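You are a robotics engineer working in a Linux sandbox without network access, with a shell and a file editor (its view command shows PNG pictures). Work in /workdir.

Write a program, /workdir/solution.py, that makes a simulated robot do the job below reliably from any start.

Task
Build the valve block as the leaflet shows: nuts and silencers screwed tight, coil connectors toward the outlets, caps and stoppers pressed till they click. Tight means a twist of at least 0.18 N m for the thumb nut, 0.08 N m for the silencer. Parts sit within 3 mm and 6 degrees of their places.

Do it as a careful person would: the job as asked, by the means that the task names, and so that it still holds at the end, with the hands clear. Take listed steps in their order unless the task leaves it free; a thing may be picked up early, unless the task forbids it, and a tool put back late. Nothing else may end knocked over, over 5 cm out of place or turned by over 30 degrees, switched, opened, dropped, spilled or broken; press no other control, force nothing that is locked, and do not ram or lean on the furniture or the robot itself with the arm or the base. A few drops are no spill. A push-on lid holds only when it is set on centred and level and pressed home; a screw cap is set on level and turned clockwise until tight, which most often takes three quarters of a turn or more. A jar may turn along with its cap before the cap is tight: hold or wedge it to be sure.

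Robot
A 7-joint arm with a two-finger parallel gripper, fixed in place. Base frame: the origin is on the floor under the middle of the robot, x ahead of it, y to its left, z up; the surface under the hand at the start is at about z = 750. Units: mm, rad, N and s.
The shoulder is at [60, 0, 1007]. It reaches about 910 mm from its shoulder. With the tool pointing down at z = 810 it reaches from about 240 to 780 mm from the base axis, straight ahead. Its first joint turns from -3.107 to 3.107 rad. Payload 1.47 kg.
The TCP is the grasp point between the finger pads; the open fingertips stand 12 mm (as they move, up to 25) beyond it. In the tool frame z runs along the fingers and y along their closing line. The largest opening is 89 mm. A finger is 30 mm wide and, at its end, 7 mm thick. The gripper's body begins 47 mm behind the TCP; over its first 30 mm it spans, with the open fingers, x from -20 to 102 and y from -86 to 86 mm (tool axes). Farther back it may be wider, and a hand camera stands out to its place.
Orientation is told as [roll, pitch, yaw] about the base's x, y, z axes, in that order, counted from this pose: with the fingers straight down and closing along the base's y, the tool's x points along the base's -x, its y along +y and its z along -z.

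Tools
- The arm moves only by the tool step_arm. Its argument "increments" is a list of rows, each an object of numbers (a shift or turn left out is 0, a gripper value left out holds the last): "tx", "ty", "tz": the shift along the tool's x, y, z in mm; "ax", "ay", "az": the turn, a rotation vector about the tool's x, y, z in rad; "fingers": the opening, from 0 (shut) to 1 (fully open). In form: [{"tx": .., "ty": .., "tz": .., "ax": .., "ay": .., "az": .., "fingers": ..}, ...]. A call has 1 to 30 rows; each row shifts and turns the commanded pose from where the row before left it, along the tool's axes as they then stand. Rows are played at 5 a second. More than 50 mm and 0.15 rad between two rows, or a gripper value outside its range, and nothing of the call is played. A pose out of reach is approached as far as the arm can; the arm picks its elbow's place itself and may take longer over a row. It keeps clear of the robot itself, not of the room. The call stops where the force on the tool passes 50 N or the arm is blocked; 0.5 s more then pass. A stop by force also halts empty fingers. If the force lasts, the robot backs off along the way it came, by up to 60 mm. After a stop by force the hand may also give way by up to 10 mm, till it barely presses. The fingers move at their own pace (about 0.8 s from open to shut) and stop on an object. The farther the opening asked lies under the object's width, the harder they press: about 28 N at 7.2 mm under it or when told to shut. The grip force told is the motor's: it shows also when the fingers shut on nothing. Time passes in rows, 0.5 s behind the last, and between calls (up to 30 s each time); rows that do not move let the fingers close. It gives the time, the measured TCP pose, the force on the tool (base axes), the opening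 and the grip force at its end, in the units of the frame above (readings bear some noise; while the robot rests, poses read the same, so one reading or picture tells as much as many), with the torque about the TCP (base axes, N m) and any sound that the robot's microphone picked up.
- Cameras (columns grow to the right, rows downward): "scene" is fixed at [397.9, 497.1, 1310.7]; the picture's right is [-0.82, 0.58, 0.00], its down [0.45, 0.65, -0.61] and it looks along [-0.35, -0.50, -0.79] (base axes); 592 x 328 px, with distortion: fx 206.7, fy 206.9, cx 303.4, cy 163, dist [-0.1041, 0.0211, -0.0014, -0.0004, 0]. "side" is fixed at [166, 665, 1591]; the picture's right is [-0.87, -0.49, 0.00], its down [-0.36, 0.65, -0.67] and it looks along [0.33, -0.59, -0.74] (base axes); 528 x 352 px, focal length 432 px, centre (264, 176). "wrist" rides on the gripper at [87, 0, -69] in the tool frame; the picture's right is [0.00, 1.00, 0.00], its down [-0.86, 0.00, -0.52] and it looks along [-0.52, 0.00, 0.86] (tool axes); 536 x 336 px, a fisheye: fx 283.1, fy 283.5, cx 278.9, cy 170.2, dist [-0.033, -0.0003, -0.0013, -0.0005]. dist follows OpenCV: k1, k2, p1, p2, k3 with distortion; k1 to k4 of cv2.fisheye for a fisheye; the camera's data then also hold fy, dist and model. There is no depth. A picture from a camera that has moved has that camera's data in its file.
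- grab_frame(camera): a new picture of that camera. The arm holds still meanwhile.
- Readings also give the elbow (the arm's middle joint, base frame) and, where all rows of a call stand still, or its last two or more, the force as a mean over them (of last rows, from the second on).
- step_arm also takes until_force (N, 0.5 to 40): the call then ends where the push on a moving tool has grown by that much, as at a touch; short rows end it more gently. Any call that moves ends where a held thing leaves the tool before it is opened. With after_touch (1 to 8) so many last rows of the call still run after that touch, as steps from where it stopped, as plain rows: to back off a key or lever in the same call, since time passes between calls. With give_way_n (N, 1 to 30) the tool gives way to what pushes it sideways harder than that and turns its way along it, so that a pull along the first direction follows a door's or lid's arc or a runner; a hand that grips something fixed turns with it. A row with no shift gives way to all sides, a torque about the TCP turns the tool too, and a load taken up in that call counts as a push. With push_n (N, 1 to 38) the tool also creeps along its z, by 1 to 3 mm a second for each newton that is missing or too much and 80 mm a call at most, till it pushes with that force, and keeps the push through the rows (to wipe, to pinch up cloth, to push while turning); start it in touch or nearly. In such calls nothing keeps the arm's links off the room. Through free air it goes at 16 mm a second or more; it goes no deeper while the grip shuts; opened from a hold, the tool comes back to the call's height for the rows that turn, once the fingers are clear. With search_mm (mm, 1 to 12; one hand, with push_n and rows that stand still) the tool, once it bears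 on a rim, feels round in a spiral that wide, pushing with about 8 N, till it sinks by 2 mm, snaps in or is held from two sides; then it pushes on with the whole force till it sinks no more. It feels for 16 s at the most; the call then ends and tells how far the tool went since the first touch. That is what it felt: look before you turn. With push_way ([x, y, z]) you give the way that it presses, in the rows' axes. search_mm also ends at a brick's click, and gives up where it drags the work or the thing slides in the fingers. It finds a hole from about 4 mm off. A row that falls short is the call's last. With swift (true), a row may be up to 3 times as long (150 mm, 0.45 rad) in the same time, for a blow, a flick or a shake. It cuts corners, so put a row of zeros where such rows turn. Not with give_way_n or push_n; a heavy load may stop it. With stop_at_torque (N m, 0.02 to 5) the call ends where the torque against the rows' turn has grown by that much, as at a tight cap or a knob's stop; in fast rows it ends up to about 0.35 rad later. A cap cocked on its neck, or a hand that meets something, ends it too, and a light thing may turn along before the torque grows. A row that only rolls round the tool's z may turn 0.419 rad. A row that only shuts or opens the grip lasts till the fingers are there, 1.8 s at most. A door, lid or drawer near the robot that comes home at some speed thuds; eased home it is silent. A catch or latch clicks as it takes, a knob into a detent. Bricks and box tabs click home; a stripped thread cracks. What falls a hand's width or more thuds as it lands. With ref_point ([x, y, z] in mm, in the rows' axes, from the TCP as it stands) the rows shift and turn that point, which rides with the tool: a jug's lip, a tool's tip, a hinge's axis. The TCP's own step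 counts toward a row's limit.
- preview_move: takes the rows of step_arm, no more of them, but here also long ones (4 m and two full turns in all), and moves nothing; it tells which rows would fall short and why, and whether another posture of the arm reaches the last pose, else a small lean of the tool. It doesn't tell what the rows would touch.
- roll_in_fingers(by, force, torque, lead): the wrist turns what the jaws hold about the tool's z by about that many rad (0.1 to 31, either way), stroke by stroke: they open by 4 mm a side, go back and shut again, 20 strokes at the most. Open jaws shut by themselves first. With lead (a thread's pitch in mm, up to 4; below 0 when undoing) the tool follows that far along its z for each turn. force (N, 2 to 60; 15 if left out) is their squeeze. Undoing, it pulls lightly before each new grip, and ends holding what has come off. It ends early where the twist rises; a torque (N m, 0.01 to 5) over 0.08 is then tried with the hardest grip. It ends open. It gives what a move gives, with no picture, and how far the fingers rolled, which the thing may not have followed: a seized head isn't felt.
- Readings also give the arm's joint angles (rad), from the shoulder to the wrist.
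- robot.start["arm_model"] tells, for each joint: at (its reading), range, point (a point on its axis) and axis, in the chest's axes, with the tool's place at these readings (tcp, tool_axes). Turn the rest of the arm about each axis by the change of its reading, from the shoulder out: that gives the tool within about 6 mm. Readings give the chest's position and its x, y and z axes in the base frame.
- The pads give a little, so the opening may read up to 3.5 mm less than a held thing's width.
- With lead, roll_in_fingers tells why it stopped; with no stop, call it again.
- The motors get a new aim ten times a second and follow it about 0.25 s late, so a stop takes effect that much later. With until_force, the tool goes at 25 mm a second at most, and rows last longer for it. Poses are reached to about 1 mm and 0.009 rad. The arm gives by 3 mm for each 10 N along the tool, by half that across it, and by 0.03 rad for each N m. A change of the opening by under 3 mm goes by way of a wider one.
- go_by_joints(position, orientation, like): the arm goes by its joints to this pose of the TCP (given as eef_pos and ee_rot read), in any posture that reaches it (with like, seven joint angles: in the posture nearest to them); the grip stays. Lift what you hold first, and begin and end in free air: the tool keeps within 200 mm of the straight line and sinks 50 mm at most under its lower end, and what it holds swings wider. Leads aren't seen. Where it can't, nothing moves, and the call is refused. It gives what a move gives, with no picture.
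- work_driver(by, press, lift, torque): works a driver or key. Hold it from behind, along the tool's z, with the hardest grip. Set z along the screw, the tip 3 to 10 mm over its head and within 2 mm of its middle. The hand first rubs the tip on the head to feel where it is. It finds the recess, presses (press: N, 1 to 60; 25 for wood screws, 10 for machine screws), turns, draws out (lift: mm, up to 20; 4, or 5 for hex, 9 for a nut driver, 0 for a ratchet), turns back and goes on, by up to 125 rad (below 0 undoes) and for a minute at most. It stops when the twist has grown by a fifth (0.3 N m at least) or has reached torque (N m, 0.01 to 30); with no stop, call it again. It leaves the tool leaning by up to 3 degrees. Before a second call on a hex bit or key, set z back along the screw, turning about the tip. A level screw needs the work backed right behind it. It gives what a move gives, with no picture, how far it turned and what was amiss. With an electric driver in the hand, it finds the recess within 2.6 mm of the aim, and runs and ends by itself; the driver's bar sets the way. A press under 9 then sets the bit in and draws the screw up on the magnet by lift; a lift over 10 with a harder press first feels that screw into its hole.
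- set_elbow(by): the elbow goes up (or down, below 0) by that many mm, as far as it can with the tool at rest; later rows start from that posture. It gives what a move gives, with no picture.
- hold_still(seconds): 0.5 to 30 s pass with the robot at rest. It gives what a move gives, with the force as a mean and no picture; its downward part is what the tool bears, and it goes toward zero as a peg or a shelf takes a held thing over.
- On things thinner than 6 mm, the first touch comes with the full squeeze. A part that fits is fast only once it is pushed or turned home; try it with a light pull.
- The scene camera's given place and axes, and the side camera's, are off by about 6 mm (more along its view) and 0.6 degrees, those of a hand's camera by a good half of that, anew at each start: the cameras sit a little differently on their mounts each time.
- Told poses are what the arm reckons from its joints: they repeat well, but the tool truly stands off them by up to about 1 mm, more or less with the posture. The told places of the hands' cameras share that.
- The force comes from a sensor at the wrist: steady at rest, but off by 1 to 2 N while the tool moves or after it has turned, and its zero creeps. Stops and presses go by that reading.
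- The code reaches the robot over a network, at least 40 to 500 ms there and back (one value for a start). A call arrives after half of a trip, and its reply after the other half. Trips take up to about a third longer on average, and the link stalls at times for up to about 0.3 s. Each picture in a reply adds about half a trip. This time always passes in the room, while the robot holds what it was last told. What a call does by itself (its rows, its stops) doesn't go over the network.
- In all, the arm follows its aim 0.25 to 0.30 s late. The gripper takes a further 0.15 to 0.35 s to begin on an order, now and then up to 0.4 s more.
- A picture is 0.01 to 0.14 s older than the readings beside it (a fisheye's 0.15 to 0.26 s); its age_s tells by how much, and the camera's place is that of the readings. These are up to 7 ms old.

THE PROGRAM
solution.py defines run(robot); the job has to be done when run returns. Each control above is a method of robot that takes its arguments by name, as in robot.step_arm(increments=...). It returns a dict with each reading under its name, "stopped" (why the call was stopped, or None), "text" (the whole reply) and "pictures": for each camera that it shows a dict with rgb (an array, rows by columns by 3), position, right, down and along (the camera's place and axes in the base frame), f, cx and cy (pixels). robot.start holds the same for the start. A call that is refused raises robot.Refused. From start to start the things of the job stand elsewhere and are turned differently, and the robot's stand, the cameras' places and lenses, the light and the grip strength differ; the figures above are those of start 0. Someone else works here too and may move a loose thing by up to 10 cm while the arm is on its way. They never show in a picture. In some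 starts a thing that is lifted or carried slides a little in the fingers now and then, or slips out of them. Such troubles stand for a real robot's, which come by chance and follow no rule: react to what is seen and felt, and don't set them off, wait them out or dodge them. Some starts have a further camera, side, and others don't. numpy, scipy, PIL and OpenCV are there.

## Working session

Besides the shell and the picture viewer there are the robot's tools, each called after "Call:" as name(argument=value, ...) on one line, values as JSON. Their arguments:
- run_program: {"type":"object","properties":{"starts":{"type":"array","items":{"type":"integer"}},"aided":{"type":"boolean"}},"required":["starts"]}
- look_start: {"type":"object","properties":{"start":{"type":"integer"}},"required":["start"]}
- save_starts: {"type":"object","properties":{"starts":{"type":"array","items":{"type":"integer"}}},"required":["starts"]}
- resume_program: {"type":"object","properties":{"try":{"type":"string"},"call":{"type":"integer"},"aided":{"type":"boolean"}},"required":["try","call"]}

Start 0 reads:
clock: 0.0
eef_pos: [426.3, -5.8, 1063.2]
ee_rot: [-0.001, 0.0, -0.002]
ft_force: [0.0, 0.0, 0.0]
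ft_torque: [0.0, 0.0, 0.0]
grip_width: 88.8
grip_force: 0.0
joint angles: [1.332, -0.819, -0.906, 2.096, -0.614, 1.618, -2.559]
elbow: [55.0, -195.9, 1231.0]
chest position: [-0.0, -0.1, 1007.0]
chest axes: [[1.0, -0.0002, 0.0], [0.0002, 1.0, 0.0], [0.0, 0.0, 1.0]]
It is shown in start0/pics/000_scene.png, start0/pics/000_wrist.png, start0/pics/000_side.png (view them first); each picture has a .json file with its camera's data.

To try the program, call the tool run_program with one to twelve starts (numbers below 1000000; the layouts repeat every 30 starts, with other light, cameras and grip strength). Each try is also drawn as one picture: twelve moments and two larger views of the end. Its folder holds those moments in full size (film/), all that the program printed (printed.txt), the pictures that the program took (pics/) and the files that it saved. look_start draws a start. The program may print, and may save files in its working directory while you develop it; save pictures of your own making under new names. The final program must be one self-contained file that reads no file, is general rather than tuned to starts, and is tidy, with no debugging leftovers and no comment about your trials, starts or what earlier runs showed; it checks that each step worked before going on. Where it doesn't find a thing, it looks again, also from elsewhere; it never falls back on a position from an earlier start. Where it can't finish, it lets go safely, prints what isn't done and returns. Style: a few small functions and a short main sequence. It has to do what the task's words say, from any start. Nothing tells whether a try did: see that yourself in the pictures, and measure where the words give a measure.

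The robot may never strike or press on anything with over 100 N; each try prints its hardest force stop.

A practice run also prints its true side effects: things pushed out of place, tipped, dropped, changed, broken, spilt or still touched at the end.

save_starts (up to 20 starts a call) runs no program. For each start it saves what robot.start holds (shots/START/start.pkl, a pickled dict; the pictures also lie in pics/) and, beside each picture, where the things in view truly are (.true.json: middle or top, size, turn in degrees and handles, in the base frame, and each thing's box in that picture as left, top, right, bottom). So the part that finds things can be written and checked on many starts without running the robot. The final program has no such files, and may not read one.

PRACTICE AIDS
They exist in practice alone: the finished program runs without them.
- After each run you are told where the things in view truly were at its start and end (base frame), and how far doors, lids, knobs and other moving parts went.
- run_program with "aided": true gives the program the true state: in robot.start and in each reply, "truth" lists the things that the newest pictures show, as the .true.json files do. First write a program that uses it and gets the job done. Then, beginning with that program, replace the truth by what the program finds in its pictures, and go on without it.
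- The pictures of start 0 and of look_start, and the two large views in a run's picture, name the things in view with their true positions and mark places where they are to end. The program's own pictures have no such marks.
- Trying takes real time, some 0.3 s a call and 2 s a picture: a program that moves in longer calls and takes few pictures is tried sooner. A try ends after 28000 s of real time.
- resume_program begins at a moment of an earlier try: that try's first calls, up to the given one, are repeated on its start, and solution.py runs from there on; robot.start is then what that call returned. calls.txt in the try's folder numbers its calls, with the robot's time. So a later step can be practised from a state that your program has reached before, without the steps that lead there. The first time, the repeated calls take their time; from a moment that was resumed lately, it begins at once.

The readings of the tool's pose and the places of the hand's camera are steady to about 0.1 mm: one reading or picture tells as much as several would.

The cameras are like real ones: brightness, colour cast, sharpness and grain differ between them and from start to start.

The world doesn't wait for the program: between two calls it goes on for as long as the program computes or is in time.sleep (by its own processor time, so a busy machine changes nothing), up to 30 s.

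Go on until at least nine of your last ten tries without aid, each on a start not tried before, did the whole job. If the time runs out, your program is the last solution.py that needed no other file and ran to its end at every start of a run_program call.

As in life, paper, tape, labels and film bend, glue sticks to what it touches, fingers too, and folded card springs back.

```bash
cd /workdir; ls -laR . | head -50; for f in start0/pics/*.json; do echo $f; cat $f; echo; done; nproc; free -g; python3 -c "import cv2, scipy, numpy; print(cv2.__version__, scipy.__version__, numpy.__version__)"; pip list 2>/dev/null
```

```text
.:
total 16
drwxr-xr-x  4 agent agent 4096 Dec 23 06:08 .
drwxr-xr-x 22 root  root  4096 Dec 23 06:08 ..
drwxr-xr-x  2 agent agent 4096 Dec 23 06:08 pics
drwxr-xr-x  3 agent agent 4096 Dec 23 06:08 start0

./pics:
total 8
drwxr-xr-x 2 agent agent 4096 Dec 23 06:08 .
drwxr-xr-x 4 agent agent 4096 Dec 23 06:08 ..

./start0:
total 12
drwxr-xr-x 3 agent agent 4096 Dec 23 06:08 .
drwxr-xr-x 4 agent agent 4096 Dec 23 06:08 ..
drwxr-xr-x 2 agent agent 4096 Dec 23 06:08 pics

./start0/pics:
total 892
drwxr-xr-x 2 agent agent   4096 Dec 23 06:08 .
drwxr-xr-x 3 agent agent   4096 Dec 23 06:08 ..
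-rw-r--r-- 1 agent agent    276 Jan  1  1970 000_scene.json
-rw-r--r-- 1 agent agent 299723 Jan  1  1970 000_scene.png
-rw-r--r-- 1 agent agent    195 Jan  1  1970 000_side.json
-rw-r--r-- 1 agent agent 325199 Jan  1  1970 000_side.png
-rw-r--r-- 1 agent agent    270 Jan  1  1970 000_wrist.json
-rw-r--r-- 1 agent agent 259005 Jan  1  1970 000_wrist.png
start0/pics/000_scene.json
{"position": [397.9, 497.1, 1310.7], "right": [-0.8178, 0.5755, 0.0], "down": [0.4544, 0.6458, -0.6136], "along": [-0.3531, -0.5018, -0.7896], "f": 206.7, "cx": 303.4, "cy": 163.0, "fy": 206.9, "dist": [-0.1041, 0.0211, -0.0014, -0.0004, 0], "model": "radial", "age_s": 0.113}
start0/pics/000_side.json
{"position": [166.0, 665.0, 1591.0], "right": [-0.8733, -0.4873, 0.0], "down": [-0.3617, 0.6482, -0.67], "along": [0.3265, -0.5851, -0.7423], "f": 431.6, "cx": 264.0, "cy": 176.0, "age_s": 0.125}
start0/pics/000_wrist.json
{"position": [339.1, -6.3, 1133.2], "right": [0.0019, 1.0, -0.0037], "down": [0.8564, 0.0003, 0.5164], "along": [0.5164, -0.0042, -0.8564], "f": 283.1, "cx": 278.9, "cy": 170.2, "fy": 283.5, "dist": [-0.033, -0.0003, -0.0013, -0.0005], "model": "fisheye", "age_s": 0.25}
2
               total        used        free      shared  buff/cache   available
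Mem:               3           0           3           0           0           3
Swap:              0           0           0
4.12.0 1.16.1 2.3.5
```

View /workdir/start0/pics/000_scene.png

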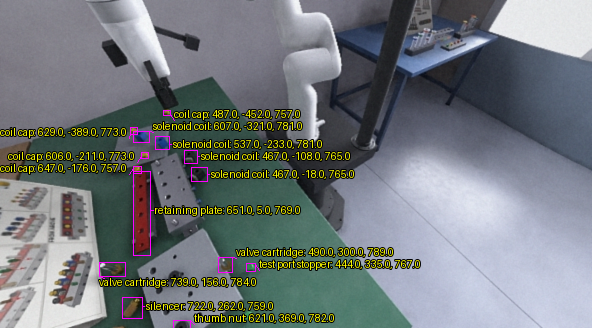

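View /workdir/start0/pics/000_wrist.png

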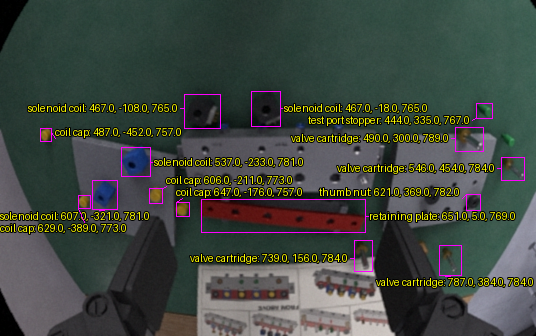

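View /workdir/start0/pics/000_side.png

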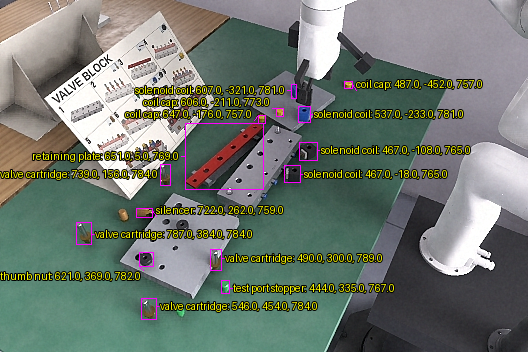

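Call:
save_starts(starts=[0,1,2,3,4,5,6,7,8,9,10,11,12,13,14,15,16,17,18,19])

```text
shots/0: start.pkl, pics/000_scene.true.json, pics/000_wrist.true.json, pics/000_side.true.json
shots/1: start.pkl, pics/000_scene.true.json, pics/000_wrist.true.json, pics/000_side.true.json
shots/2: start.pkl, pics/000_scene.true.json, pics/000_wrist.true.json, pics/000_side.true.json
shots/3: start.pkl, pics/000_scene.true.json, pics/000_wrist.true.json, pics/000_side.true.json
shots/4: start.pkl, pics/000_scene.true.json, pics/000_wrist.true.json, pics/000_side.true.json
shots/5: start.pkl, pics/000_scene.true.json, pics/000_wrist.true.json, pics/000_side.true.json
shots/6: start.pkl, pics/000_scene.true.json, pics/000_wrist.true.json, pics/000_side.true.json
shots/7: start.pkl, pics/000_scene.true.json, pics/000_wrist.true.json, pics/000_side.true.json
shots/8: start.pkl, pics/000_scene.true.json, pics/000_wrist.true.json, pics/000_side.true.json
shots/9: start.pkl, pics/000_scene.true.json, pics/000_wrist.true.json, pics/000_side.true.json
shots/10: start.pkl, pics/000_scene.true.json, pics/000_wrist.true.json, pics/000_side.true.json
shots/11: start.pkl, pics/000_scene.true.json, pics/000_wrist.true.json, pics/000_side.true.json
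shots/12: start.pkl, pics/000_scene.true.json, pics/000_wrist.true.json, pics/000_side.true.json
shots/13: start.pkl, pics/000_scene.true.json, pics/000_wrist.true.json, pics/000_side.true.json
shots/14: start.pkl, pics/000_scene.true.json, pics/000_wrist.true.json, pics/000_side.true.json
shots/15: start.pkl, pics/000_scene.true.json, pics/000_wrist.true.json, pics/000_side.true.json
shots/16: start.pkl, pics/000_scene.true.json, pics/000_wrist.true.json, pics/000_side.true.json
shots/17: start.pkl, pics/000_scene.true.json, pics/000_wrist.true.json, pics/000_side.true.json
shots/18: start.pkl, pics/000_scene.true.json, pics/000_wrist.true.json, pics/000_side.true.json
shots/19: start.pkl, pics/000_scene.true.json, pics/000_wrist.true.json, pics/000_side.true.json
```

Call:
look_start(start=1)

```text
clock: 0.0
eef_pos: [302.2, 434.9, 1057.7]
ee_rot: [0.0, 0.0, 0.0]
ft_force: [0.0, 0.0, 0.0]
ft_torque: [0.0, 0.0, 0.0]
grip_width: 89.0
grip_force: 0.1
joint angles: [1.054, 0.063, 0.009, 1.709, 0.0, 1.37, -2.079]
elbow: [93.9, 62.0, 1295.9]
chest position: [0.2, 0.0, 1007.1]
chest axes: [[1.0, -0.0002, 0.0], [0.0002, 1.0, 0.0], [0.0, 0.0, 1.0]]
pictures: runs/002_start1/pics/000_scene.png, runs/002_start1/pics/000_wrist.png, runs/002_start1/pics/000_side.png
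```

```bash
cd /workdir; ls -R shots/0 runs; for f in shots/0/pics/*.true.json; do echo $f; cat $f; echo; done; python3 -c "
import pickle
d=pickle.load(open('shots/0/start.pkl','rb'))
for k,v in d.items():
    if k!='pictures': print(k,':',v)
for k,v in d['pictures'].items(): print(k,{a:(b if a!='rgb' else b.shape) for a,b in v.items()})
"
```

```text
runs:
002_start1

runs/002_start1:
pics

runs/002_start1/pics:
000_scene.json
000_scene.png
000_side.json
000_side.png
000_wrist.json
000_wrist.png

shots/0:
pics
start.pkl

shots/0/pics:
000_scene.json
000_scene.png
000_scene.true.json
000_side.json
000_side.png
000_side.true.json
000_wrist.json
000_wrist.png
000_wrist.true.json
shots/0/pics/000_scene.true.json
{"time_s": 0.0, "things": [{"name": "valve cartridge", "centre": [739.0, 156.0, 784.0], "size": [24.0, 24.0, 68.0], "yaw": 25.0, "tilt": 0, "foot_top_z": [750.0, 818.0], "box": [99, 262, 125, 276]}, {"name": "solenoid coil", "centre": [467.0, -18.0, 765.0], "size": [30.0, 42.0, 30.0], "yaw": 116.0, "tilt": 0, "foot_top_z": [750.0, 780.0], "box": [191, 167, 207, 181]}, {"name": "valve cartridge", "centre": [490.0, 300.0, 789.0], "size": [24.0, 24.0, 68.0], "yaw": -97.0, "tilt": 3, "foot_top_z": [755.0, 824.0], "box": [218, 257, 232, 272]}, {"name": "solenoid coil", "centre": [607.0, -321.0, 781.0], "size": [30.0, 42.0, 30.0], "yaw": 50.0, "tilt": 0, "foot_top_z": [766.0, 796.0], "box": [133, 131, 149, 142]}, {"name": "valve cartridge", "centre": [546.0, 454.0, 784.0], "size": [24.0, 24.0, 68.0], "yaw": -108.0, "tilt": 0, "foot_top_z": [750.0, 818.0]}, {"name": "solenoid coil", "centre": [467.0, -108.0, 765.0], "size": [30.0, 42.0, 30.0], "yaw": 156.0, "tilt": 0, "foot_top_z": [750.0, 780.0], "box": [184, 150, 197, 163]}, {"name": "valve cartridge", "centre": [787.0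, 384.0, 784.0], "size": [24.0, 24.0, 68.0], "yaw": 79.0, "tilt": 0, "foot_top_z": [750.0, 818.0]}, {"name": "solenoid coil", "centre": [537.0, -233.0, 781.0], "size": [30.0, 42.0, 30.0], "yaw": 16.0, "tilt": 0, "foot_top_z": [766.0, 796.0], "box": [155, 136, 169, 149]}, {"name": "retaining plate", "centre": [651.0, 5.0, 769.0], "size": [280.0, 34.0, 6.0], "yaw": -98.0, "tilt": 0, "foot_top_z": [766.0, 772.0], "box": [133, 171, 150, 255]}, {"name": "coil cap", "centre": [647.0, -176.0, 757.0], "size": [21.0, 21.0, 14.0], "yaw": 167.0, "tilt": 0, "foot_top_z": [750.0, 764.0], "box": [133, 166, 141, 173]}, {"name": "coil cap", "centre": [606.0, -211.0, 773.0], "size": [21.0, 21.0, 14.0], "yaw": -64.0, "tilt": 0, "foot_top_z": [766.0, 780.0], "box": [141, 152, 148, 158]}, {"name": "coil cap", "centre": [629.0, -389.0, 773.0], "size": [21.0, 21.0, 14.0], "yaw": -1.0, "tilt": 0, "foot_top_z": [766.0, 780.0], "box": [130, 127, 137, 134]}, {"name": "coil cap", "centre": [487.0, -452.0, 757.0], "size": [21.0, 21.0, 14.0], "yaw": 32.0, "tilt": 0, "foot_top_z": [750.0, 764.0], "box": [163, 110, 170, 115]}, {"name": "thumb nut", "centre": [621.0, 369.0, 782.0], "size": [27.0, 27.0, 16.0], "yaw": 75.0, "tilt": 0, "foot_top_z": [774.0, 790.0], "box": [173, 320, 190, 337]}, {"name": "silencer", "centre": [722.0, 262.0, 759.0], "size": [21.0, 18.0, 37.0], "yaw": -61.0, "tilt": 91, "foot_top_z": [745.0, 773.0], "box": [122, 297, 142, 318]}, {"name": "test port stopper", "centre": [444.0, 335.0, 767.0], "size": [16.0, 16.0, 34.0], "yaw": 28.0, "tilt": 0, "foot_top_z": [750.0, 784.0], "box": [246, 263, 255, 271]}]}
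shots/0/pics/000_side.true.json
{"time_s": 0.0, "things": [{"name": "valve cartridge", "centre": [739.0, 156.0, 784.0], "size": [24.0, 24.0, 68.0], "yaw": 25.0, "tilt": 0, "foot_top_z": [750.0, 818.0], "box": [160, 164, 170, 185]}, {"name": "solenoid coil", "centre": [467.0, -18.0, 765.0], "size": [30.0, 42.0, 30.0], "yaw": 116.0, "tilt": 0, "foot_top_z": [750.0, 780.0], "box": [284, 165, 300, 182]}, {"name": "valve cartridge", "centre": [490.0, 300.0, 789.0], "size": [24.0, 24.0, 68.0], "yaw": -97.0, "tilt": 3, "foot_top_z": [755.0, 824.0], "box": [210, 249, 221, 270]}, {"name": "solenoid coil", "centre": [607.0, -321.0, 781.0], "size": [30.0, 42.0, 30.0], "yaw": 50.0, "tilt": 0, "foot_top_z": [766.0, 796.0], "box": [291, 84, 296, 98]}, {"name": "valve cartridge", "centre": [546.0, 454.0, 784.0], "size": [24.0, 24.0, 68.0], "yaw": -108.0, "tilt": 0, "foot_top_z": [750.0, 818.0], "box": [141, 298, 156, 319]}, {"name": "solenoid coil", "centre": [467.0, -108.0, 765.0], "size": [30.0, 42.0, 30.0], "yaw": 156.0, "tilt": 0, "foot_top_z": [750.0, 780.0], "box": [299, 142, 317, 160]}, {"name": "valve cartridge", "centre": [787.0, 384.0, 784.0], "size": [24.0, 24.0, 68.0], "yaw": 79.0, "tilt": 0, "foot_top_z": [750.0, 818.0], "box": [76, 222, 91, 244]}, {"name": "solenoid coil", "centre": [537.0, -233.0, 781.0], "size": [30.0, 42.0, 30.0], "yaw": 16.0, "tilt": 0, "foot_top_z": [766.0, 796.0], "box": [298, 106, 310, 122]}, {"name": "retaining plate", "centre": [651.0, 5.0, 769.0], "size": [280.0, 34.0, 6.0], "yaw": -98.0, "tilt": 0, "foot_top_z": [766.0, 772.0], "box": [185, 123, 263, 189]}, {"name": "coil cap", "centre": [647.0, -176.0, 757.0], "size": [21.0, 21.0, 14.0], "yaw": 167.0, "tilt": 0, "foot_top_z": [750.0, 764.0], "box": [258, 115, 265, 123]}, {"name": "coil cap", "centre":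 [606.0, -211.0, 773.0], "size": [21.0, 21.0, 14.0], "yaw": -64.0, "tilt": 0, "foot_top_z": [766.0, 780.0], "box": [276, 108, 283, 116]}, {"name": "coil cap", "centre": [629.0, -389.0, 773.0], "size": [21.0, 21.0, 14.0], "yaw": -1.0, "tilt": 0, "foot_top_z": [766.0, 780.0]}, {"name": "coil cap", "centre": [487.0, -452.0, 757.0], "size": [21.0, 21.0, 14.0], "yaw": 32.0, "tilt": 0, "foot_top_z": [750.0, 764.0], "box": [344, 81, 352, 88]}, {"name": "thumb nut", "centre": [621.0, 369.0, 782.0], "size": [27.0, 27.0, 16.0], "yaw": 75.0, "tilt": 0, "foot_top_z": [774.0, 790.0], "box": [139, 252, 153, 266]}, {"name": "silencer", "centre": [722.0, 262.0, 759.0], "size": [21.0, 18.0, 37.0], "yaw": -61.0, "tilt": 91, "foot_top_z": [745.0, 773.0], "box": [136, 208, 152, 217]}, {"name": "test port stopper", "centre": [444.0, 335.0, 767.0], "size": [16.0, 16.0, 34.0], "yaw": 28.0, "tilt": 0, "foot_top_z": [750.0, 784.0], "box": [221, 280, 229, 293]}]}
shots/0/pics/000_wrist.true.json
{"time_s": 0.0, "things": [{"name": "valve cartridge", "centre": [739.0, 156.0, 784.0], "size": [24.0, 24.0, 68.0], "yaw": 25.0, "tilt": 0, "foot_top_z": [750.0, 818.0], "box": [354, 240, 372, 271]}, {"name": "solenoid coil", "centre": [467.0, -18.0, 765.0], "size": [30.0, 42.0, 30.0], "yaw": 116.0, "tilt": 0, "foot_top_z": [750.0, 780.0], "box": [251, 91, 280, 126]}, {"name": "valve cartridge", "centre": [490.0, 300.0, 789.0], "size": [24.0, 24.0, 68.0], "yaw": -97.0, "tilt": 3, "foot_top_z": [755.0, 824.0], "box": [455, 127, 483, 151]}, {"name": "solenoid coil", "centre": [607.0, -321.0, 781.0], "size": [30.0, 42.0, 30.0], "yaw": 50.0, "tilt": 0, "foot_top_z": [766.0, 796.0], "box": [92, 180, 117, 209]}, {"name": "valve cartridge", "centre": [546.0, 454.0, 784.0], "size": [24.0, 24.0, 68.0], "yaw": -108.0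, "tilt": 0, "foot_top_z": [750.0, 818.0], "box": [501, 157, 524, 180]}, {"name": "solenoid coil", "centre": [467.0, -108.0, 765.0], "size": [30.0, 42.0, 30.0], "yaw": 156.0, "tilt": 0, "foot_top_z": [750.0, 780.0], "box": [184, 94, 220, 128]}, {"name": "valve cartridge", "centre": [787.0, 384.0, 784.0], "size": [24.0, 24.0, 68.0], "yaw": 79.0, "tilt": 0, "foot_top_z": [750.0, 818.0], "box": [439, 245, 461, 275]}, {"name": "solenoid coil", "centre": [537.0, -233.0, 781.0], "size": [30.0, 42.0, 30.0], "yaw": 16.0, "tilt": 0, "foot_top_z": [766.0, 796.0], "box": [121, 147, 150, 176]}, {"name": "retaining plate", "centre": [651.0, 5.0, 769.0], "size": [280.0, 34.0, 6.0], "yaw": -98.0, "tilt": 0, "foot_top_z": [766.0, 772.0], "box": [201, 199, 365, 232]}, {"name": "coil cap", "centre": [647.0, -176.0, 757.0], "size": [21.0, 21.0, 14.0], "yaw": 167.0, "tilt": 0, "foot_top_z": [750.0, 764.0], "box": [176, 202, 189, 216]}, {"name": "coil cap", "centre": [606.0, -211.0, 773.0], "size": [21.0, 21.0, 14.0], "yaw": -64.0, "tilt": 0, "foot_top_z": [766.0, 780.0], "box": [149, 188, 162, 203]}, {"name": "coil cap", "centre": [629.0, -389.0, 773.0], "size": [21.0, 21.0, 14.0], "yaw": -1.0, "tilt": 0, "foot_top_z": [766.0, 780.0], "box": [78, 195, 90, 208]}, {"name": "coil cap", "centre": [487.0, -452.0, 757.0], "size": [21.0, 21.0, 14.0], "yaw": 32.0, "tilt": 0, "foot_top_z": [750.0, 764.0], "box": [40, 128, 51, 141]}, {"name": "thumb nut", "centre": [621.0, 369.0, 782.0], "size": [27.0, 27.0, 16.0], "yaw": 75.0, "tilt": 0, "foot_top_z": [774.0, 790.0], "box": [466, 194, 480, 210]}, {"name": "silencer", "centre": [722.0, 262.0, 759.0], "size": [21.0, 18.0, 37.0], "yaw": -61.0, "tilt": 91, "foot_top_z": [745.0, 773.0]}, {"name": "test port stopper", "centre": [444.0, 335.0, 767.0], "size":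 [16.0, 16.0, 34.0], "yaw": 28.0, "tilt": 0, "foot_top_z": [750.0, 784.0], "box": [476, 103, 492, 118]}]}
stopped : None
text : clock: 0.0
eef_pos: [426.3, -5.8, 1063.2]
ee_rot: [-0.001, 0.0, -0.002]
ft_force: [0.0, 0.0, 0.0]
ft_torque: [0.0, 0.0, 0.0]
grip_width: 88.8
grip_force: 0.0
joint angles: [1.332, -0.819, -0.906, 2.096, -0.614, 1.618, -2.559]
elbow: [55.0, -195.9, 1231.0]
chest position: [-0.0, -0.1, 1007.0]
chest axes: [[1.0, -0.0002, 0.0], [0.0002, 1.0, 0.0], [0.0, 0.0, 1.0]]
clock : 0.0
eef_pos : [426.3, -5.8, 1063.2]
ee_rot : [-0.001, 0.0, -0.002]
ft_force : [0.0, 0.0, 0.0]
ft_torque : [0.0, 0.0, 0.0]
grip_width : 88.8
grip_force : 0.0
joint angles : [1.332, -0.819, -0.906, 2.096, -0.614, 1.618, -2.559]
elbow : [55.0, -195.9, 1231.0]
chest position : [-0.0, -0.1, 1007.0]
chest axes : [[1.0, -0.0002, 0.0], [0.0002, 1.0, 0.0], [0.0, 0.0, 1.0]]
arm_model : {'at': [1.33238, -0.81856, -0.9067, 2.09649, -0.61488, 1.61827, -2.55848], 'range': [[-3.05433, 3.05433], [-2.02458, 2.05949], [-3.05433, 3.05433], [-0.05236, 3.15905], [-3.05433, 3.05433], [-1.65806, 3.10669], [-3.05433, 3.05433]], 'point': [[60.0, 0.0, 0.0], [60.0, 0.0, 0.0], [9.5, -207.9, 200.2], [54.9, -196.2, 223.8], [362.7, -47.0, 303.0], [362.7, -47.0, 303.0], [426.2, -5.4, 206.0]], 'axis': [[0.0, 0.0, 1.0], [-0.9717, 0.2362, 0.0], [-0.1725, -0.7095, 0.6833], [-0.4718, 0.6684, 0.5749], [0.8345, 0.5491, 0.0464], [-0.5497, 0.8354, -0.0016], [0.0001, -0.0019, -1.0]], 'slides': [False, False, False, False, False, False, False], 'tcp': [426.2, -5.7, 56.2], 'tool_axes': [[-1.0, 0.0011, -0.0001], [0.0011, 1.0, -0.0019], [0.0001, -0.0019, -1.0]]}
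scene {'position': array([ 397.9,  497.1, 1310.7]), 'right': array([-0.8178,  0.5755,  0.    ]), 'down': array([ 0.4544,  0.6458, -0.6136]), 'along': array([-0.3531, -0.5018, -0.7896]), 'f': 206.7, 'cx': 303.4, 'cy': 163.0, 'fy': 206.9, 'dist': array([-0.1041,  0.0211, -0.0014, -0.0004,  0.    ]), 'model': 'radial', 'age_s': 0.113, 'rgb': (328, 592, 3)}
wrist {'position': array([ 339.1,   -6.3, 1133.2]), 'right': array([ 0.0019,  1.    , -0.0037]), 'down': array([8.564e-01, 3.000e-04, 5.164e-01]), 'along': array([ 0.5164, -0.0042, -0.8564]), 'f': 283.1, 'cx': 278.9, 'cy': 170.2, 'fy': 283.5, 'dist': array([-0.033 , -0.0003, -0.0013, -0.0005]), 'model': 'fisheye', 'age_s': 0.25, 'rgb': (336, 536, 3)}
side {'position': array([ 166.,  665., 1591.]), 'right': array([-0.8733, -0.4873,  0.    ]), 'down': array([-0.3617,  0.6482, -0.67  ]), 'along': array([ 0.3265, -0.5851, -0.7423]), 'f': 431.6, 'cx': 264.0, 'cy': 176.0, 'age_s': 0.125, 'rgb': (352, 528, 3)}
```

View /workdir/runs/002_start1/pics/000_side.png

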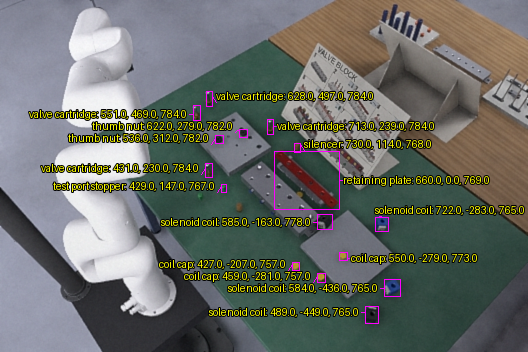

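View /workdir/runs/002_start1/pics/000_wrist.png

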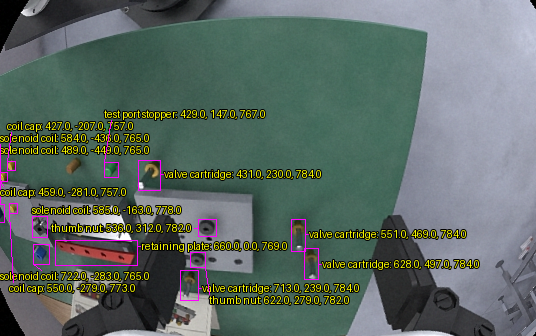

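```bash
cd /workdir; mkdir -p tmp; cat > tmp/up.py <<'E'
import sys, cv2
def up(src,dst,k=3,box=None):
    im=cv2.imread(src)
    if box: im=im[box[1]:box[3],box[0]:box[2]]
    cv2.imwrite(dst,cv2.resize(im,None,fx=k,fy=k,interpolation=cv2.INTER_CUBIC))
if __name__=='__main__':
    up(sys.argv[1],sys.argv[2],float(sys.argv[3]),[int(a) for a in sys.argv[4:8]] or None)
E
python3 tmp/up.py shots/0/pics/000_side.png tmp/a.png 3; python3 tmp/up.py shots/0/pics/000_wrist.png tmp/b.png 3
```

```text
(no output)
```

View /workdir/tmp/a.png

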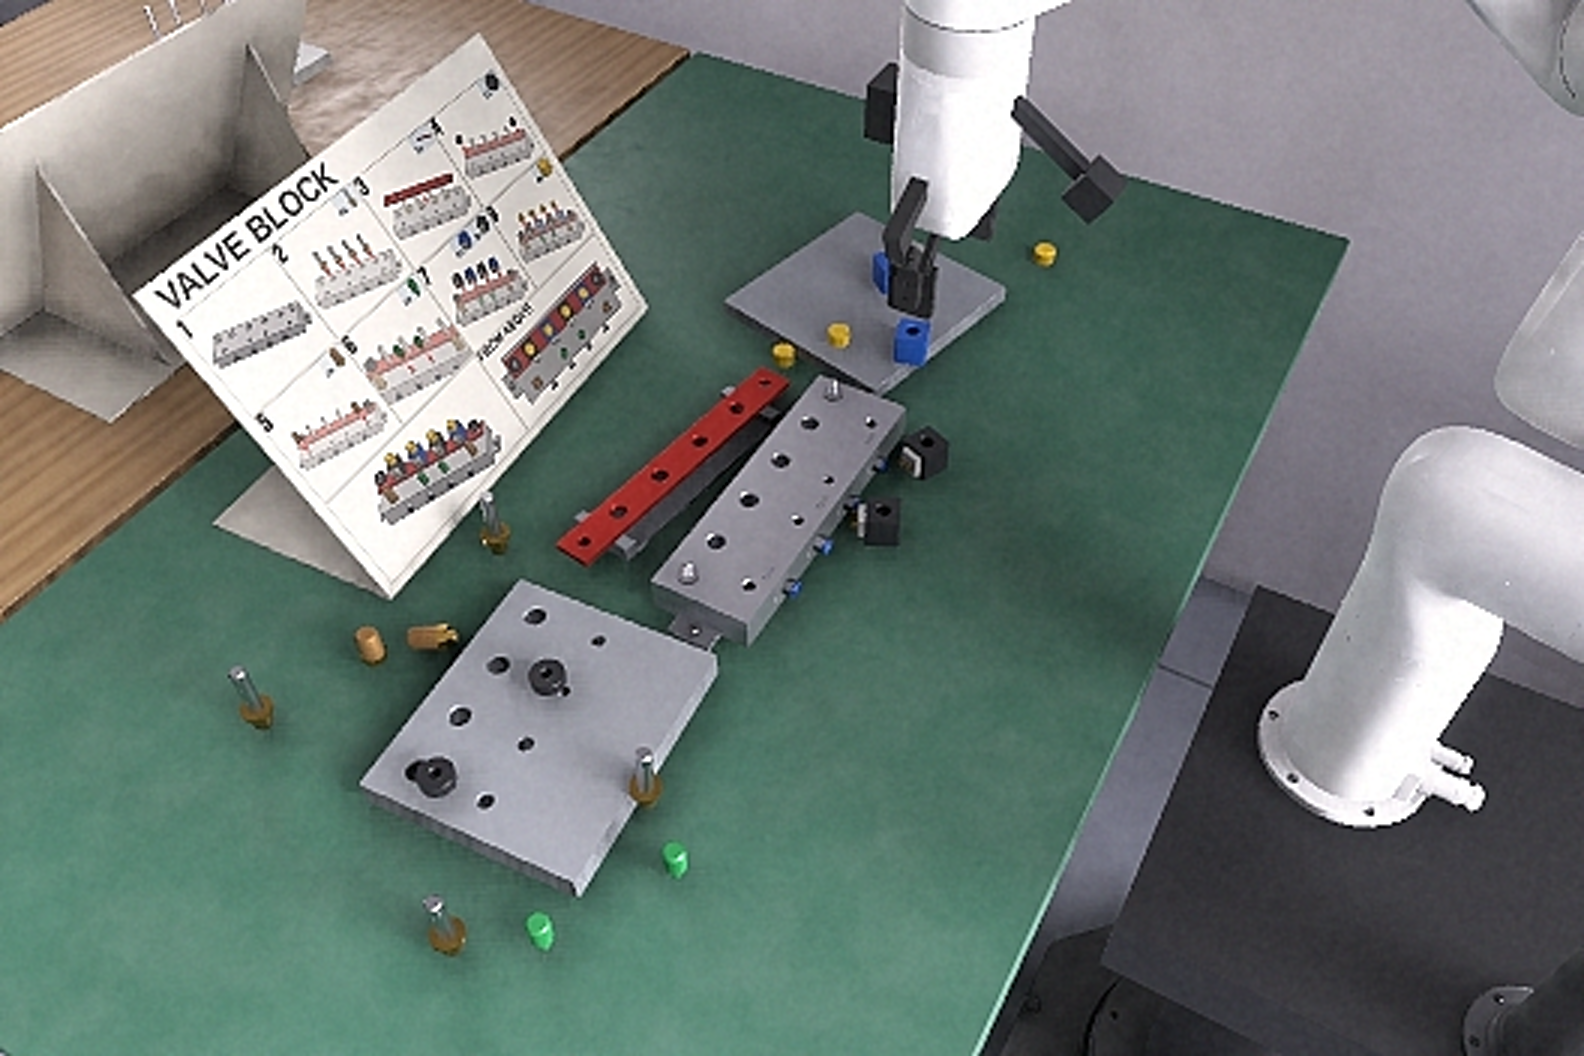

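View /workdir/tmp/b.png

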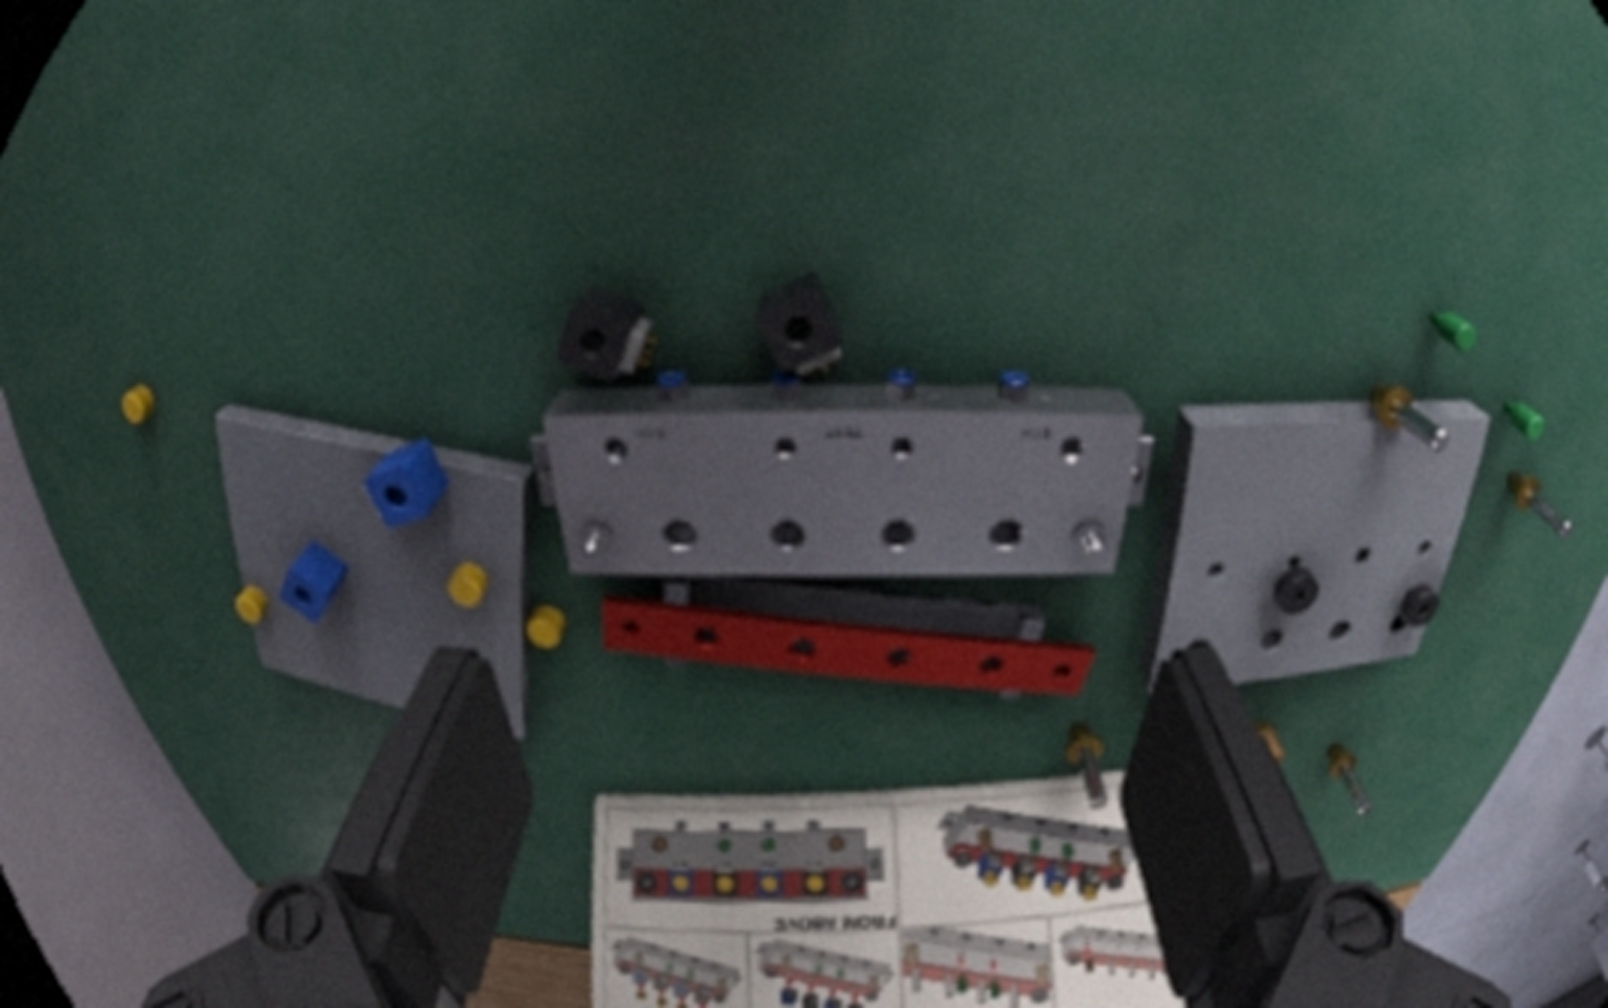

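Call:
save_starts(starts=[20,21,22,23,24,25,26,27,28,29,30,31,32,33,34,35,36,37,38,39])

```text
shots/20: start.pkl, pics/000_scene.true.json, pics/000_wrist.true.json, pics/000_side.true.json
shots/21: start.pkl, pics/000_scene.true.json, pics/000_wrist.true.json, pics/000_side.true.json
shots/22: start.pkl, pics/000_scene.true.json, pics/000_wrist.true.json, pics/000_side.true.json
shots/23: start.pkl, pics/000_scene.true.json, pics/000_wrist.true.json, pics/000_side.true.json
shots/24: start.pkl, pics/000_scene.true.json, pics/000_wrist.true.json, pics/000_side.true.json
shots/25: start.pkl, pics/000_scene.true.json, pics/000_wrist.true.json, pics/000_side.true.json
shots/26: start.pkl, pics/000_scene.true.json, pics/000_wrist.true.json, pics/000_side.true.json
shots/27: start.pkl, pics/000_scene.true.json, pics/000_wrist.true.json, pics/000_side.true.json
shots/28: start.pkl, pics/000_scene.true.json, pics/000_wrist.true.json, pics/000_side.true.json
shots/29: start.pkl, pics/000_scene.true.json, pics/000_wrist.true.json, pics/000_side.true.json
shots/30: start.pkl, pics/000_scene.true.json, pics/000_wrist.true.json, pics/000_side.true.json
shots/31: start.pkl, pics/000_scene.true.json, pics/000_wrist.true.json, pics/000_side.true.json
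shots/32: start.pkl, pics/000_scene.true.json, pics/000_wrist.true.json, pics/000_side.true.json
shots/33: start.pkl, pics/000_scene.true.json, pics/000_wrist.true.json, pics/000_side.true.json
shots/34: start.pkl, pics/000_scene.true.json, pics/000_wrist.true.json, pics/000_side.true.json
shots/35: start.pkl, pics/000_scene.true.json, pics/000_wrist.true.json, pics/000_side.true.json
shots/36: start.pkl, pics/000_scene.true.json, pics/000_wrist.true.json, pics/000_side.true.json
shots/37: start.pkl, pics/000_scene.true.json, pics/000_wrist.true.json, pics/000_side.true.json
shots/38: start.pkl, pics/000_scene.true.json, pics/000_wrist.true.json, pics/000_side.true.json
shots/39: start.pkl, pics/000_scene.true.json, pics/000_wrist.true.json, pics/000_side.true.json
```

```bash
cd /workdir; cat > tmp/lst.py <<'E'
import json,glob,pickle,sys
for s in range(30):
    T={}
    for f in glob.glob(f'shots/{s}/pics/*.true.json'):
        for t in json.load(open(f))['things']:
            T[(t['name'],tuple(t['centre']))]=t
    d=pickle.load(open(f'shots/{s}/start.pkl','rb'))
    print('==',s,len(T),d['eef_pos'],list(d['pictures']))
    odd=[t for t in T.values() if t['tilt']>1 or 'plate' in t['name']]
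    for t in odd: print('   ',t['name'],t['centre'],t['yaw'],t['tilt'],t['foot_top_z'])
    import collections
    print('   ',dict(collections.Counter(k[0] for k in T)))
E
python3 tmp/lst.py
```

```text
== 0 16 [426.3, -5.8, 1063.2] ['scene', 'wrist', 'side']
    valve cartridge [490.0, 300.0, 789.0] -97.0 3 [755.0, 824.0]
    retaining plate [651.0, 5.0, 769.0] -98.0 0 [766.0, 772.0]
    silencer [722.0, 262.0, 759.0] -61.0 91 [745.0, 773.0]
    {'valve cartridge': 4, 'solenoid coil': 4, 'retaining plate': 1, 'coil cap': 4, 'thumb nut': 1, 'silencer': 1, 'test port stopper': 1}
== 1 16 [302.2, 434.9, 1057.7] ['scene', 'wrist', 'side']
    solenoid coil [585.0, -163.0, 778.0] -72.0 27 [755.0, 801.0]
    retaining plate [660.0, 0.0, 769.0] -90.0 0 [766.0, 772.0]
    {'valve cartridge': 4, 'solenoid coil': 4, 'retaining plate': 1, 'coil cap': 3, 'thumb nut': 2, 'silencer': 1, 'test port stopper': 1}
== 2 16 [315.8, 344.5, 1068.1] ['scene', 'wrist', 'side']
    valve cartridge [557.0, 213.0, 774.0] -6.0 56 [744.0, 805.0]
    retaining plate [710.0, 50.0, 769.0] -90.0 0 [766.0, 772.0]
    {'valve cartridge': 4, 'solenoid coil': 4, 'retaining plate': 1, 'coil cap': 4, 'thumb nut': 1, 'silencer': 1, 'test port stopper': 1}
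== 3 16 [506.6, -86.4, 1032.9] ['scene', 'wrist', 'side']
    valve cartridge [553.0, 163.0, 774.0] -174.0 56 [744.0, 805.0]
    retaining plate [697.0, 27.0, 769.0] -84.0 0 [766.0, 772.0]
    coil cap [630.0, -172.0, 760.0] 29.0 85 [745.0, 776.0]
    {'valve cartridge': 4, 'solenoid coil': 4, 'retaining plate': 1, 'coil cap': 4, 'thumb nut': 1, 'silencer': 1, 'test port stopper': 1}
== 4 16 [439.8, -143.6, 1011.0] ['scene', 'wrist', 'side']
    solenoid coil [610.0, -366.0, 767.0] 144.0 34 [743.0, 792.0]
    retaining plate [664.0, -208.0, 769.0] -94.0 0 [766.0, 772.0]
    {'valve cartridge': 4, 'solenoid coil': 4, 'retaining plate': 1, 'coil cap': 4, 'thumb nut': 1, 'silencer': 1, 'test port stopper': 1}
== 5 16 [464.8, -105.0, 1091.6] ['scene', 'wrist', 'side']
    retaining plate [660.0, 100.0, 769.0] -90.0 0 [766.0, 772.0]
    {'valve cartridge': 4, 'solenoid coil': 4, 'retaining plate': 1, 'coil cap': 4, 'thumb nut': 1, 'silencer': 1, 'test port stopper': 1}
== 6 16 [387.5, 57.9, 1068.9] ['scene', 'wrist', 'side']
    valve cartridge [592.0, 464.0, 789.0] 149.0 3 [755.0, 824.0]
    retaining plate [733.0, 47.0, 769.0] -93.0 0 [766.0, 772.0]
    {'valve cartridge': 4, 'solenoid coil': 4, 'retaining plate': 1, 'coil cap': 4, 'thumb nut': 1, 'silencer': 1, 'test port stopper': 1}
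== 7 16 [466.1, -59.7, 1062.4] ['scene', 'wrist', 'side']
    solenoid coil [744.0, -151.0, 771.0] 6.0 90 [750.0, 792.0]
    retaining plate [694.0, 12.0, 769.0] -91.0 0 [766.0, 772.0]
    silencer [584.0, 180.0, 767.0] 164.0 34 [745.0, 790.0]
    {'valve cartridge': 4, 'solenoid coil': 4, 'retaining plate': 1, 'coil cap': 4, 'thumb nut': 1, 'silencer': 1, 'test port stopper': 1}
== 8 16 [371.9, 117.5, 1114.6] ['scene', 'wrist', 'side']
    solenoid coil [623.0, -458.0, 765.0] -38.0 90 [750.0, 780.0]
    retaining plate [675.0, -1.0, 769.0] -89.0 0 [766.0, 772.0]
    {'valve cartridge': 4, 'solenoid coil': 4, 'retaining plate': 1, 'coil cap': 4, 'thumb nut': 1, 'silencer': 1, 'test port stopper': 1}
== 9 16 [408.6, -267.0, 1050.5] ['scene', 'wrist', 'side']
    retaining plate [649.0, -217.0, 769.0] -88.0 0 [766.0, 772.0]
    {'valve cartridge': 4, 'solenoid coil': 4, 'retaining plate': 1, 'coil cap': 4, 'thumb nut': 1, 'silencer': 1, 'test port stopper': 1}
== 10 16 [415.1, 134.1, 1065.4] ['scene', 'wrist', 'side']
    retaining plate [660.0, 0.0, 769.0] -90.0 0 [766.0, 772.0]
    coil cap [663.0, -430.0, 757.0] -78.0 180 [750.0, 764.0]
    {'valve cartridge': 4, 'solenoid coil': 4, 'retaining plate': 1, 'coil cap': 4, 'thumb nut': 1, 'silencer': 1, 'test port stopper': 1}
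== 11 16 [450.0, -254.9, 1013.1] ['scene', 'wrist', 'side']
    solenoid coil [454.0, -391.0, 767.0] -95.0 39 [742.0, 792.0]
    solenoid coil [459.0, -226.0, 765.0] -153.0 90 [750.0, 780.0]
    retaining plate [677.0, -82.0, 769.0] -97.0 0 [766.0, 772.0]
    {'valve cartridge': 4, 'solenoid coil': 4, 'retaining plate': 1, 'coil cap': 4, 'thumb nut': 1, 'silencer': 1, 'test port stopper': 1}
== 12 16 [384.2, -179.6, 1091.8] ['scene', 'wrist', 'side']
    solenoid coil [734.0, -225.0, 767.0] 26.0 6 [750.0, 784.0]
    retaining plate [710.0, -50.0, 769.0] -90.0 0 [766.0, 772.0]
    silencer [661.0, 45.0, 759.0] 89.0 91 [745.0, 773.0]
    {'valve cartridge': 4, 'solenoid coil': 4, 'retaining plate': 1, 'coil cap': 4, 'thumb nut': 1, 'silencer': 1, 'test port stopper': 1}
== 13 16 [389.6, 248.7, 1059.9] ['scene', 'wrist', 'side']
    retaining plate [644.0, 77.0, 769.0] -89.0 0 [766.0, 772.0]
    coil cap [740.0, -352.0, 757.0] 148.0 180 [750.0, 764.0]
    {'valve cartridge': 4, 'solenoid coil': 4, 'retaining plate': 1, 'coil cap': 4, 'thumb nut': 1, 'silencer': 1, 'test port stopper': 1}
== 14 16 [433.7, 244.6, 1092.3] ['scene', 'wrist', 'side']
    valve cartridge [426.0, 168.0, 760.0] 45.0 98 [739.0, 781.0]
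    solenoid coil [654.0, -348.0, 765.0] 46.0 90 [750.0, 780.0]
    solenoid coil [496.0, -127.0, 771.0] 20.0 90 [750.0, 792.0]
    retaining plate [668.0, 10.0, 769.0] -79.0 0 [766.0, 772.0]
    {'valve cartridge': 4, 'solenoid coil': 4, 'retaining plate': 1, 'coil cap': 4, 'thumb nut': 1, 'silencer': 1, 'test port stopper': 1}
== 15 16 [431.2, 280.9, 1039.7] ['scene', 'wrist', 'side']
    solenoid coil [516.0, -235.0, 767.0] 90.0 6 [750.0, 784.0]
    retaining plate [674.0, -20.0, 769.0] -80.0 0 [766.0, 772.0]
    {'valve cartridge': 4, 'solenoid coil': 4, 'retaining plate': 1, 'coil cap': 4, 'thumb nut': 1, 'silencer': 1, 'test port stopper': 1}
== 16 16 [448.3, -1.0, 1045.4] ['scene', 'wrist', 'side']
    retaining plate [662.0, 130.0, 769.0] -91.0 0 [766.0, 772.0]
    coil cap [623.0, -307.0, 760.0] -4.0 85 [745.0, 776.0]
    {'valve cartridge': 4, 'solenoid coil': 4, 'retaining plate': 1, 'coil cap': 4, 'thumb nut': 1, 'silencer': 1, 'test port stopper': 1}
== 17 16 [458.7, 71.4, 1073.3] ['scene', 'wrist', 'side']
    retaining plate [663.0, 129.0, 769.0] -90.0 0 [766.0, 772.0]
    {'valve cartridge': 4, 'solenoid coil': 4, 'retaining plate': 1, 'coil cap': 4, 'thumb nut': 1, 'silencer': 1, 'test port stopper': 1}
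== 18 16 [411.3, -247.0, 1030.4] ['scene', 'wrist', 'side']
    valve cartridge [455.0, 154.0, 760.0] -81.0 98 [739.0, 781.0]
    solenoid coil [606.0, -153.0, 765.0] -132.0 90 [750.0, 780.0]
    valve cartridge [627.0, 159.0, 760.0] -82.0 98 [739.0, 781.0]
    retaining plate [660.0, -5.0, 769.0] -89.0 0 [766.0, 772.0]
    test port stopper [682.0, 176.0, 758.0] 64.0 90 [748.0, 767.0]
    {'valve cartridge': 4, 'solenoid coil': 4, 'retaining plate': 1, 'coil cap': 4, 'thumb nut': 1, 'silencer': 1, 'test port stopper': 1}
== 19 16 [429.8, 46.0, 1113.0] ['scene', 'wrist', 'side']
    solenoid coil [638.0, -160.0, 765.0] 164.0 90 [750.0, 780.0]
    solenoid coil [621.0, -447.0, 765.0] -47.0 90 [750.0, 780.0]
    retaining plate [695.0, -3.0, 769.0] -82.0 0 [766.0, 772.0]
    {'valve cartridge': 4, 'solenoid coil': 4, 'retaining plate': 1, 'coil cap': 4, 'thumb nut': 1, 'silencer': 1, 'test port stopper': 1}
== 20 16 [438.3, -254.2, 1096.5] ['scene', 'wrist', 'side']
    solenoid coil [572.0, -224.0, 767.0] 46.0 14 [747.0, 786.0]
    valve cartridge [763.0, 175.0, 760.0] 119.0 98 [742.0, 779.0]
    retaining plate [651.0, -50.0, 769.0] -89.0 0 [766.0, 772.0]
    coil cap [674.0, -473.0, 760.0] 12.0 85 [745.0, 776.0]
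    {'valve cartridge': 4, 'solenoid coil': 4, 'retaining plate': 1, 'coil cap': 4, 'thumb nut': 1, 'silencer': 1, 'test port stopper': 1}
== 21 16 [392.3, -245.3, 1070.6] ['scene', 'wrist', 'side']
    retaining plate [704.0, 4.0, 769.0] -94.0 0 [766.0, 772.0]
    {'valve cartridge': 4, 'solenoid coil': 4, 'retaining plate': 1, 'coil cap': 4, 'thumb nut': 1, 'silencer': 1, 'test port stopper': 1}
== 22 16 [391.2, 8.1, 1114.1] ['scene', 'wrist', 'side']
    solenoid coil [580.0, -179.0, 767.0] 12.0 6 [750.0, 784.0]
    retaining plate [664.0, -18.0, 769.0] -90.0 0 [766.0, 772.0]
    {'valve cartridge': 4, 'solenoid coil': 4, 'retaining plate': 1, 'coil cap': 3, 'thumb nut': 2, 'silencer': 1, 'test port stopper': 1}
== 23 16 [375.1, 380.2, 1114.6] ['scene', 'wrist', 'side']
    retaining plate [666.0, -12.0, 769.0] -93.0 0 [766.0, 772.0]
    coil cap [725.0, -504.0, 757.0] 151.0 180 [750.0, 764.0]
    coil cap [529.0, -505.0, 760.0] -2.0 90 [748.0, 773.0]
    {'valve cartridge': 4, 'solenoid coil': 4, 'retaining plate': 1, 'coil cap': 4, 'thumb nut': 1, 'silencer': 1, 'test port stopper': 1}
== 24 16 [383.0, 345.0, 1020.0] ['scene', 'wrist', 'side']
    solenoid coil [634.0, -161.0, 765.0] 66.0 90 [750.0, 780.0]
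    solenoid coil [645.0, -432.0, 765.0] 0.0 90 [750.0, 780.0]
    retaining plate [667.0, 6.0, 769.0] -92.0 0 [766.0, 772.0]
    {'valve cartridge': 4, 'solenoid coil': 4, 'retaining plate': 1, 'coil cap': 4, 'thumb nut': 1, 'silencer': 1, 'test port stopper': 1}
== 25 16 [396.6, -249.0, 1074.9] ['scene', 'wrist', 'side']
    solenoid coil [404.0, -188.0, 771.0] -135.0 28 [746.0, 796.0]
    retaining plate [696.0, 14.0, 769.0] -110.0 0 [766.0, 772.0]
    silencer [498.0, 207.0, 759.0] -82.0 91 [749.0, 769.0]
    {'valve cartridge': 4, 'solenoid coil': 4, 'retaining plate': 1, 'coil cap': 4, 'thumb nut': 1, 'silencer': 1, 'test port stopper': 1}
== 26 16 [391.7, -16.0, 1108.7] ['scene', 'wrist', 'side']
    retaining plate [660.0, -200.0, 769.0] -90.0 0 [766.0, 772.0]
    {'valve cartridge': 4, 'solenoid coil': 4, 'retaining plate': 1, 'coil cap': 4, 'thumb nut': 1, 'silencer': 1, 'test port stopper': 1}
== 27 16 [426.8, 12.0, 1082.6] ['scene', 'wrist', 'side']
    retaining plate [660.0, 100.0, 769.0] -90.0 0 [766.0, 772.0]
    {'valve cartridge': 4, 'solenoid coil': 4, 'retaining plate': 1, 'coil cap': 4, 'thumb nut': 1, 'silencer': 1, 'test port stopper': 1}
== 28 16 [382.9, -83.1, 1073.9] ['scene', 'wrist', 'side']
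    retaining plate [710.0, 0.0, 769.0] -90.0 0 [766.0, 772.0]
    coil cap [618.0, -436.0, 757.0] -12.0 180 [750.0, 764.0]
    {'valve cartridge': 4, 'solenoid coil': 4, 'retaining plate': 1, 'coil cap': 4, 'thumb nut': 1, 'silencer': 1, 'test port stopper': 1}
== 29 16 [381.2, 89.8, 1114.7] ['scene', 'wrist', 'side']
    solenoid coil [590.0, -235.0, 765.0] -25.0 90 [750.0, 780.0]
    retaining plate [655.0, 215.0, 769.0] -89.0 0 [766.0, 772.0]
    {'valve cartridge': 4, 'solenoid coil': 4, 'retaining plate': 1, 'coil cap': 4, 'thumb nut': 1, 'silencer': 1, 'test port stopper': 1}
```

```bash
cd /workdir; cat > tmp/mont.py <<'E'
import cv2,sys,numpy as np
def mont(files,dst,cols=2,k=1.5,labels=None):
    ims=[]
    for i,f in enumerate(files):
        im=cv2.imread(f) if isinstance(f,str) else f
        im=cv2.resize(im,None,fx=k,fy=k,interpolation=cv2.INTER_CUBIC)
        cv2.putText(im,(labels[i] if labels else (f if isinstance(f,str) else str(i)))[-40:],(4,14),0,0.45,(0,255,255),1)
        ims.append(im)
    h=max(i.shape[0] for i in ims); w=max(i.shape[1] for i in ims)
    rows=(len(ims)+cols-1)//cols
    M=np.zeros((rows*h,cols*w,3),np.uint8)
    for i,im in enumerate(ims):
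        M[i//cols*h:i//cols*h+im.shape[0],i%cols*w:i%cols*w+im.shape[1]]=im
    cv2.imwrite(dst,M)
if __name__=='__main__':
    mont(sys.argv[4:],sys.argv[1],int(sys.argv[2]),float(sys.argv[3]))
E
python3 tmp/mont.py tmp/a.png 3 1.2 $(for s in 2 3 4 5 6 7 8 9 10 11 12 13; do echo shots/$s/pics/000_wrist.png; done); python3 tmp/mont.py tmp/b.png 3 1.2 $(for s in 2 3 4 5 6 7 8 9 10 11 12 13; do echo shots/$s/pics/000_side.png; done)
```

```text
(no output)
```

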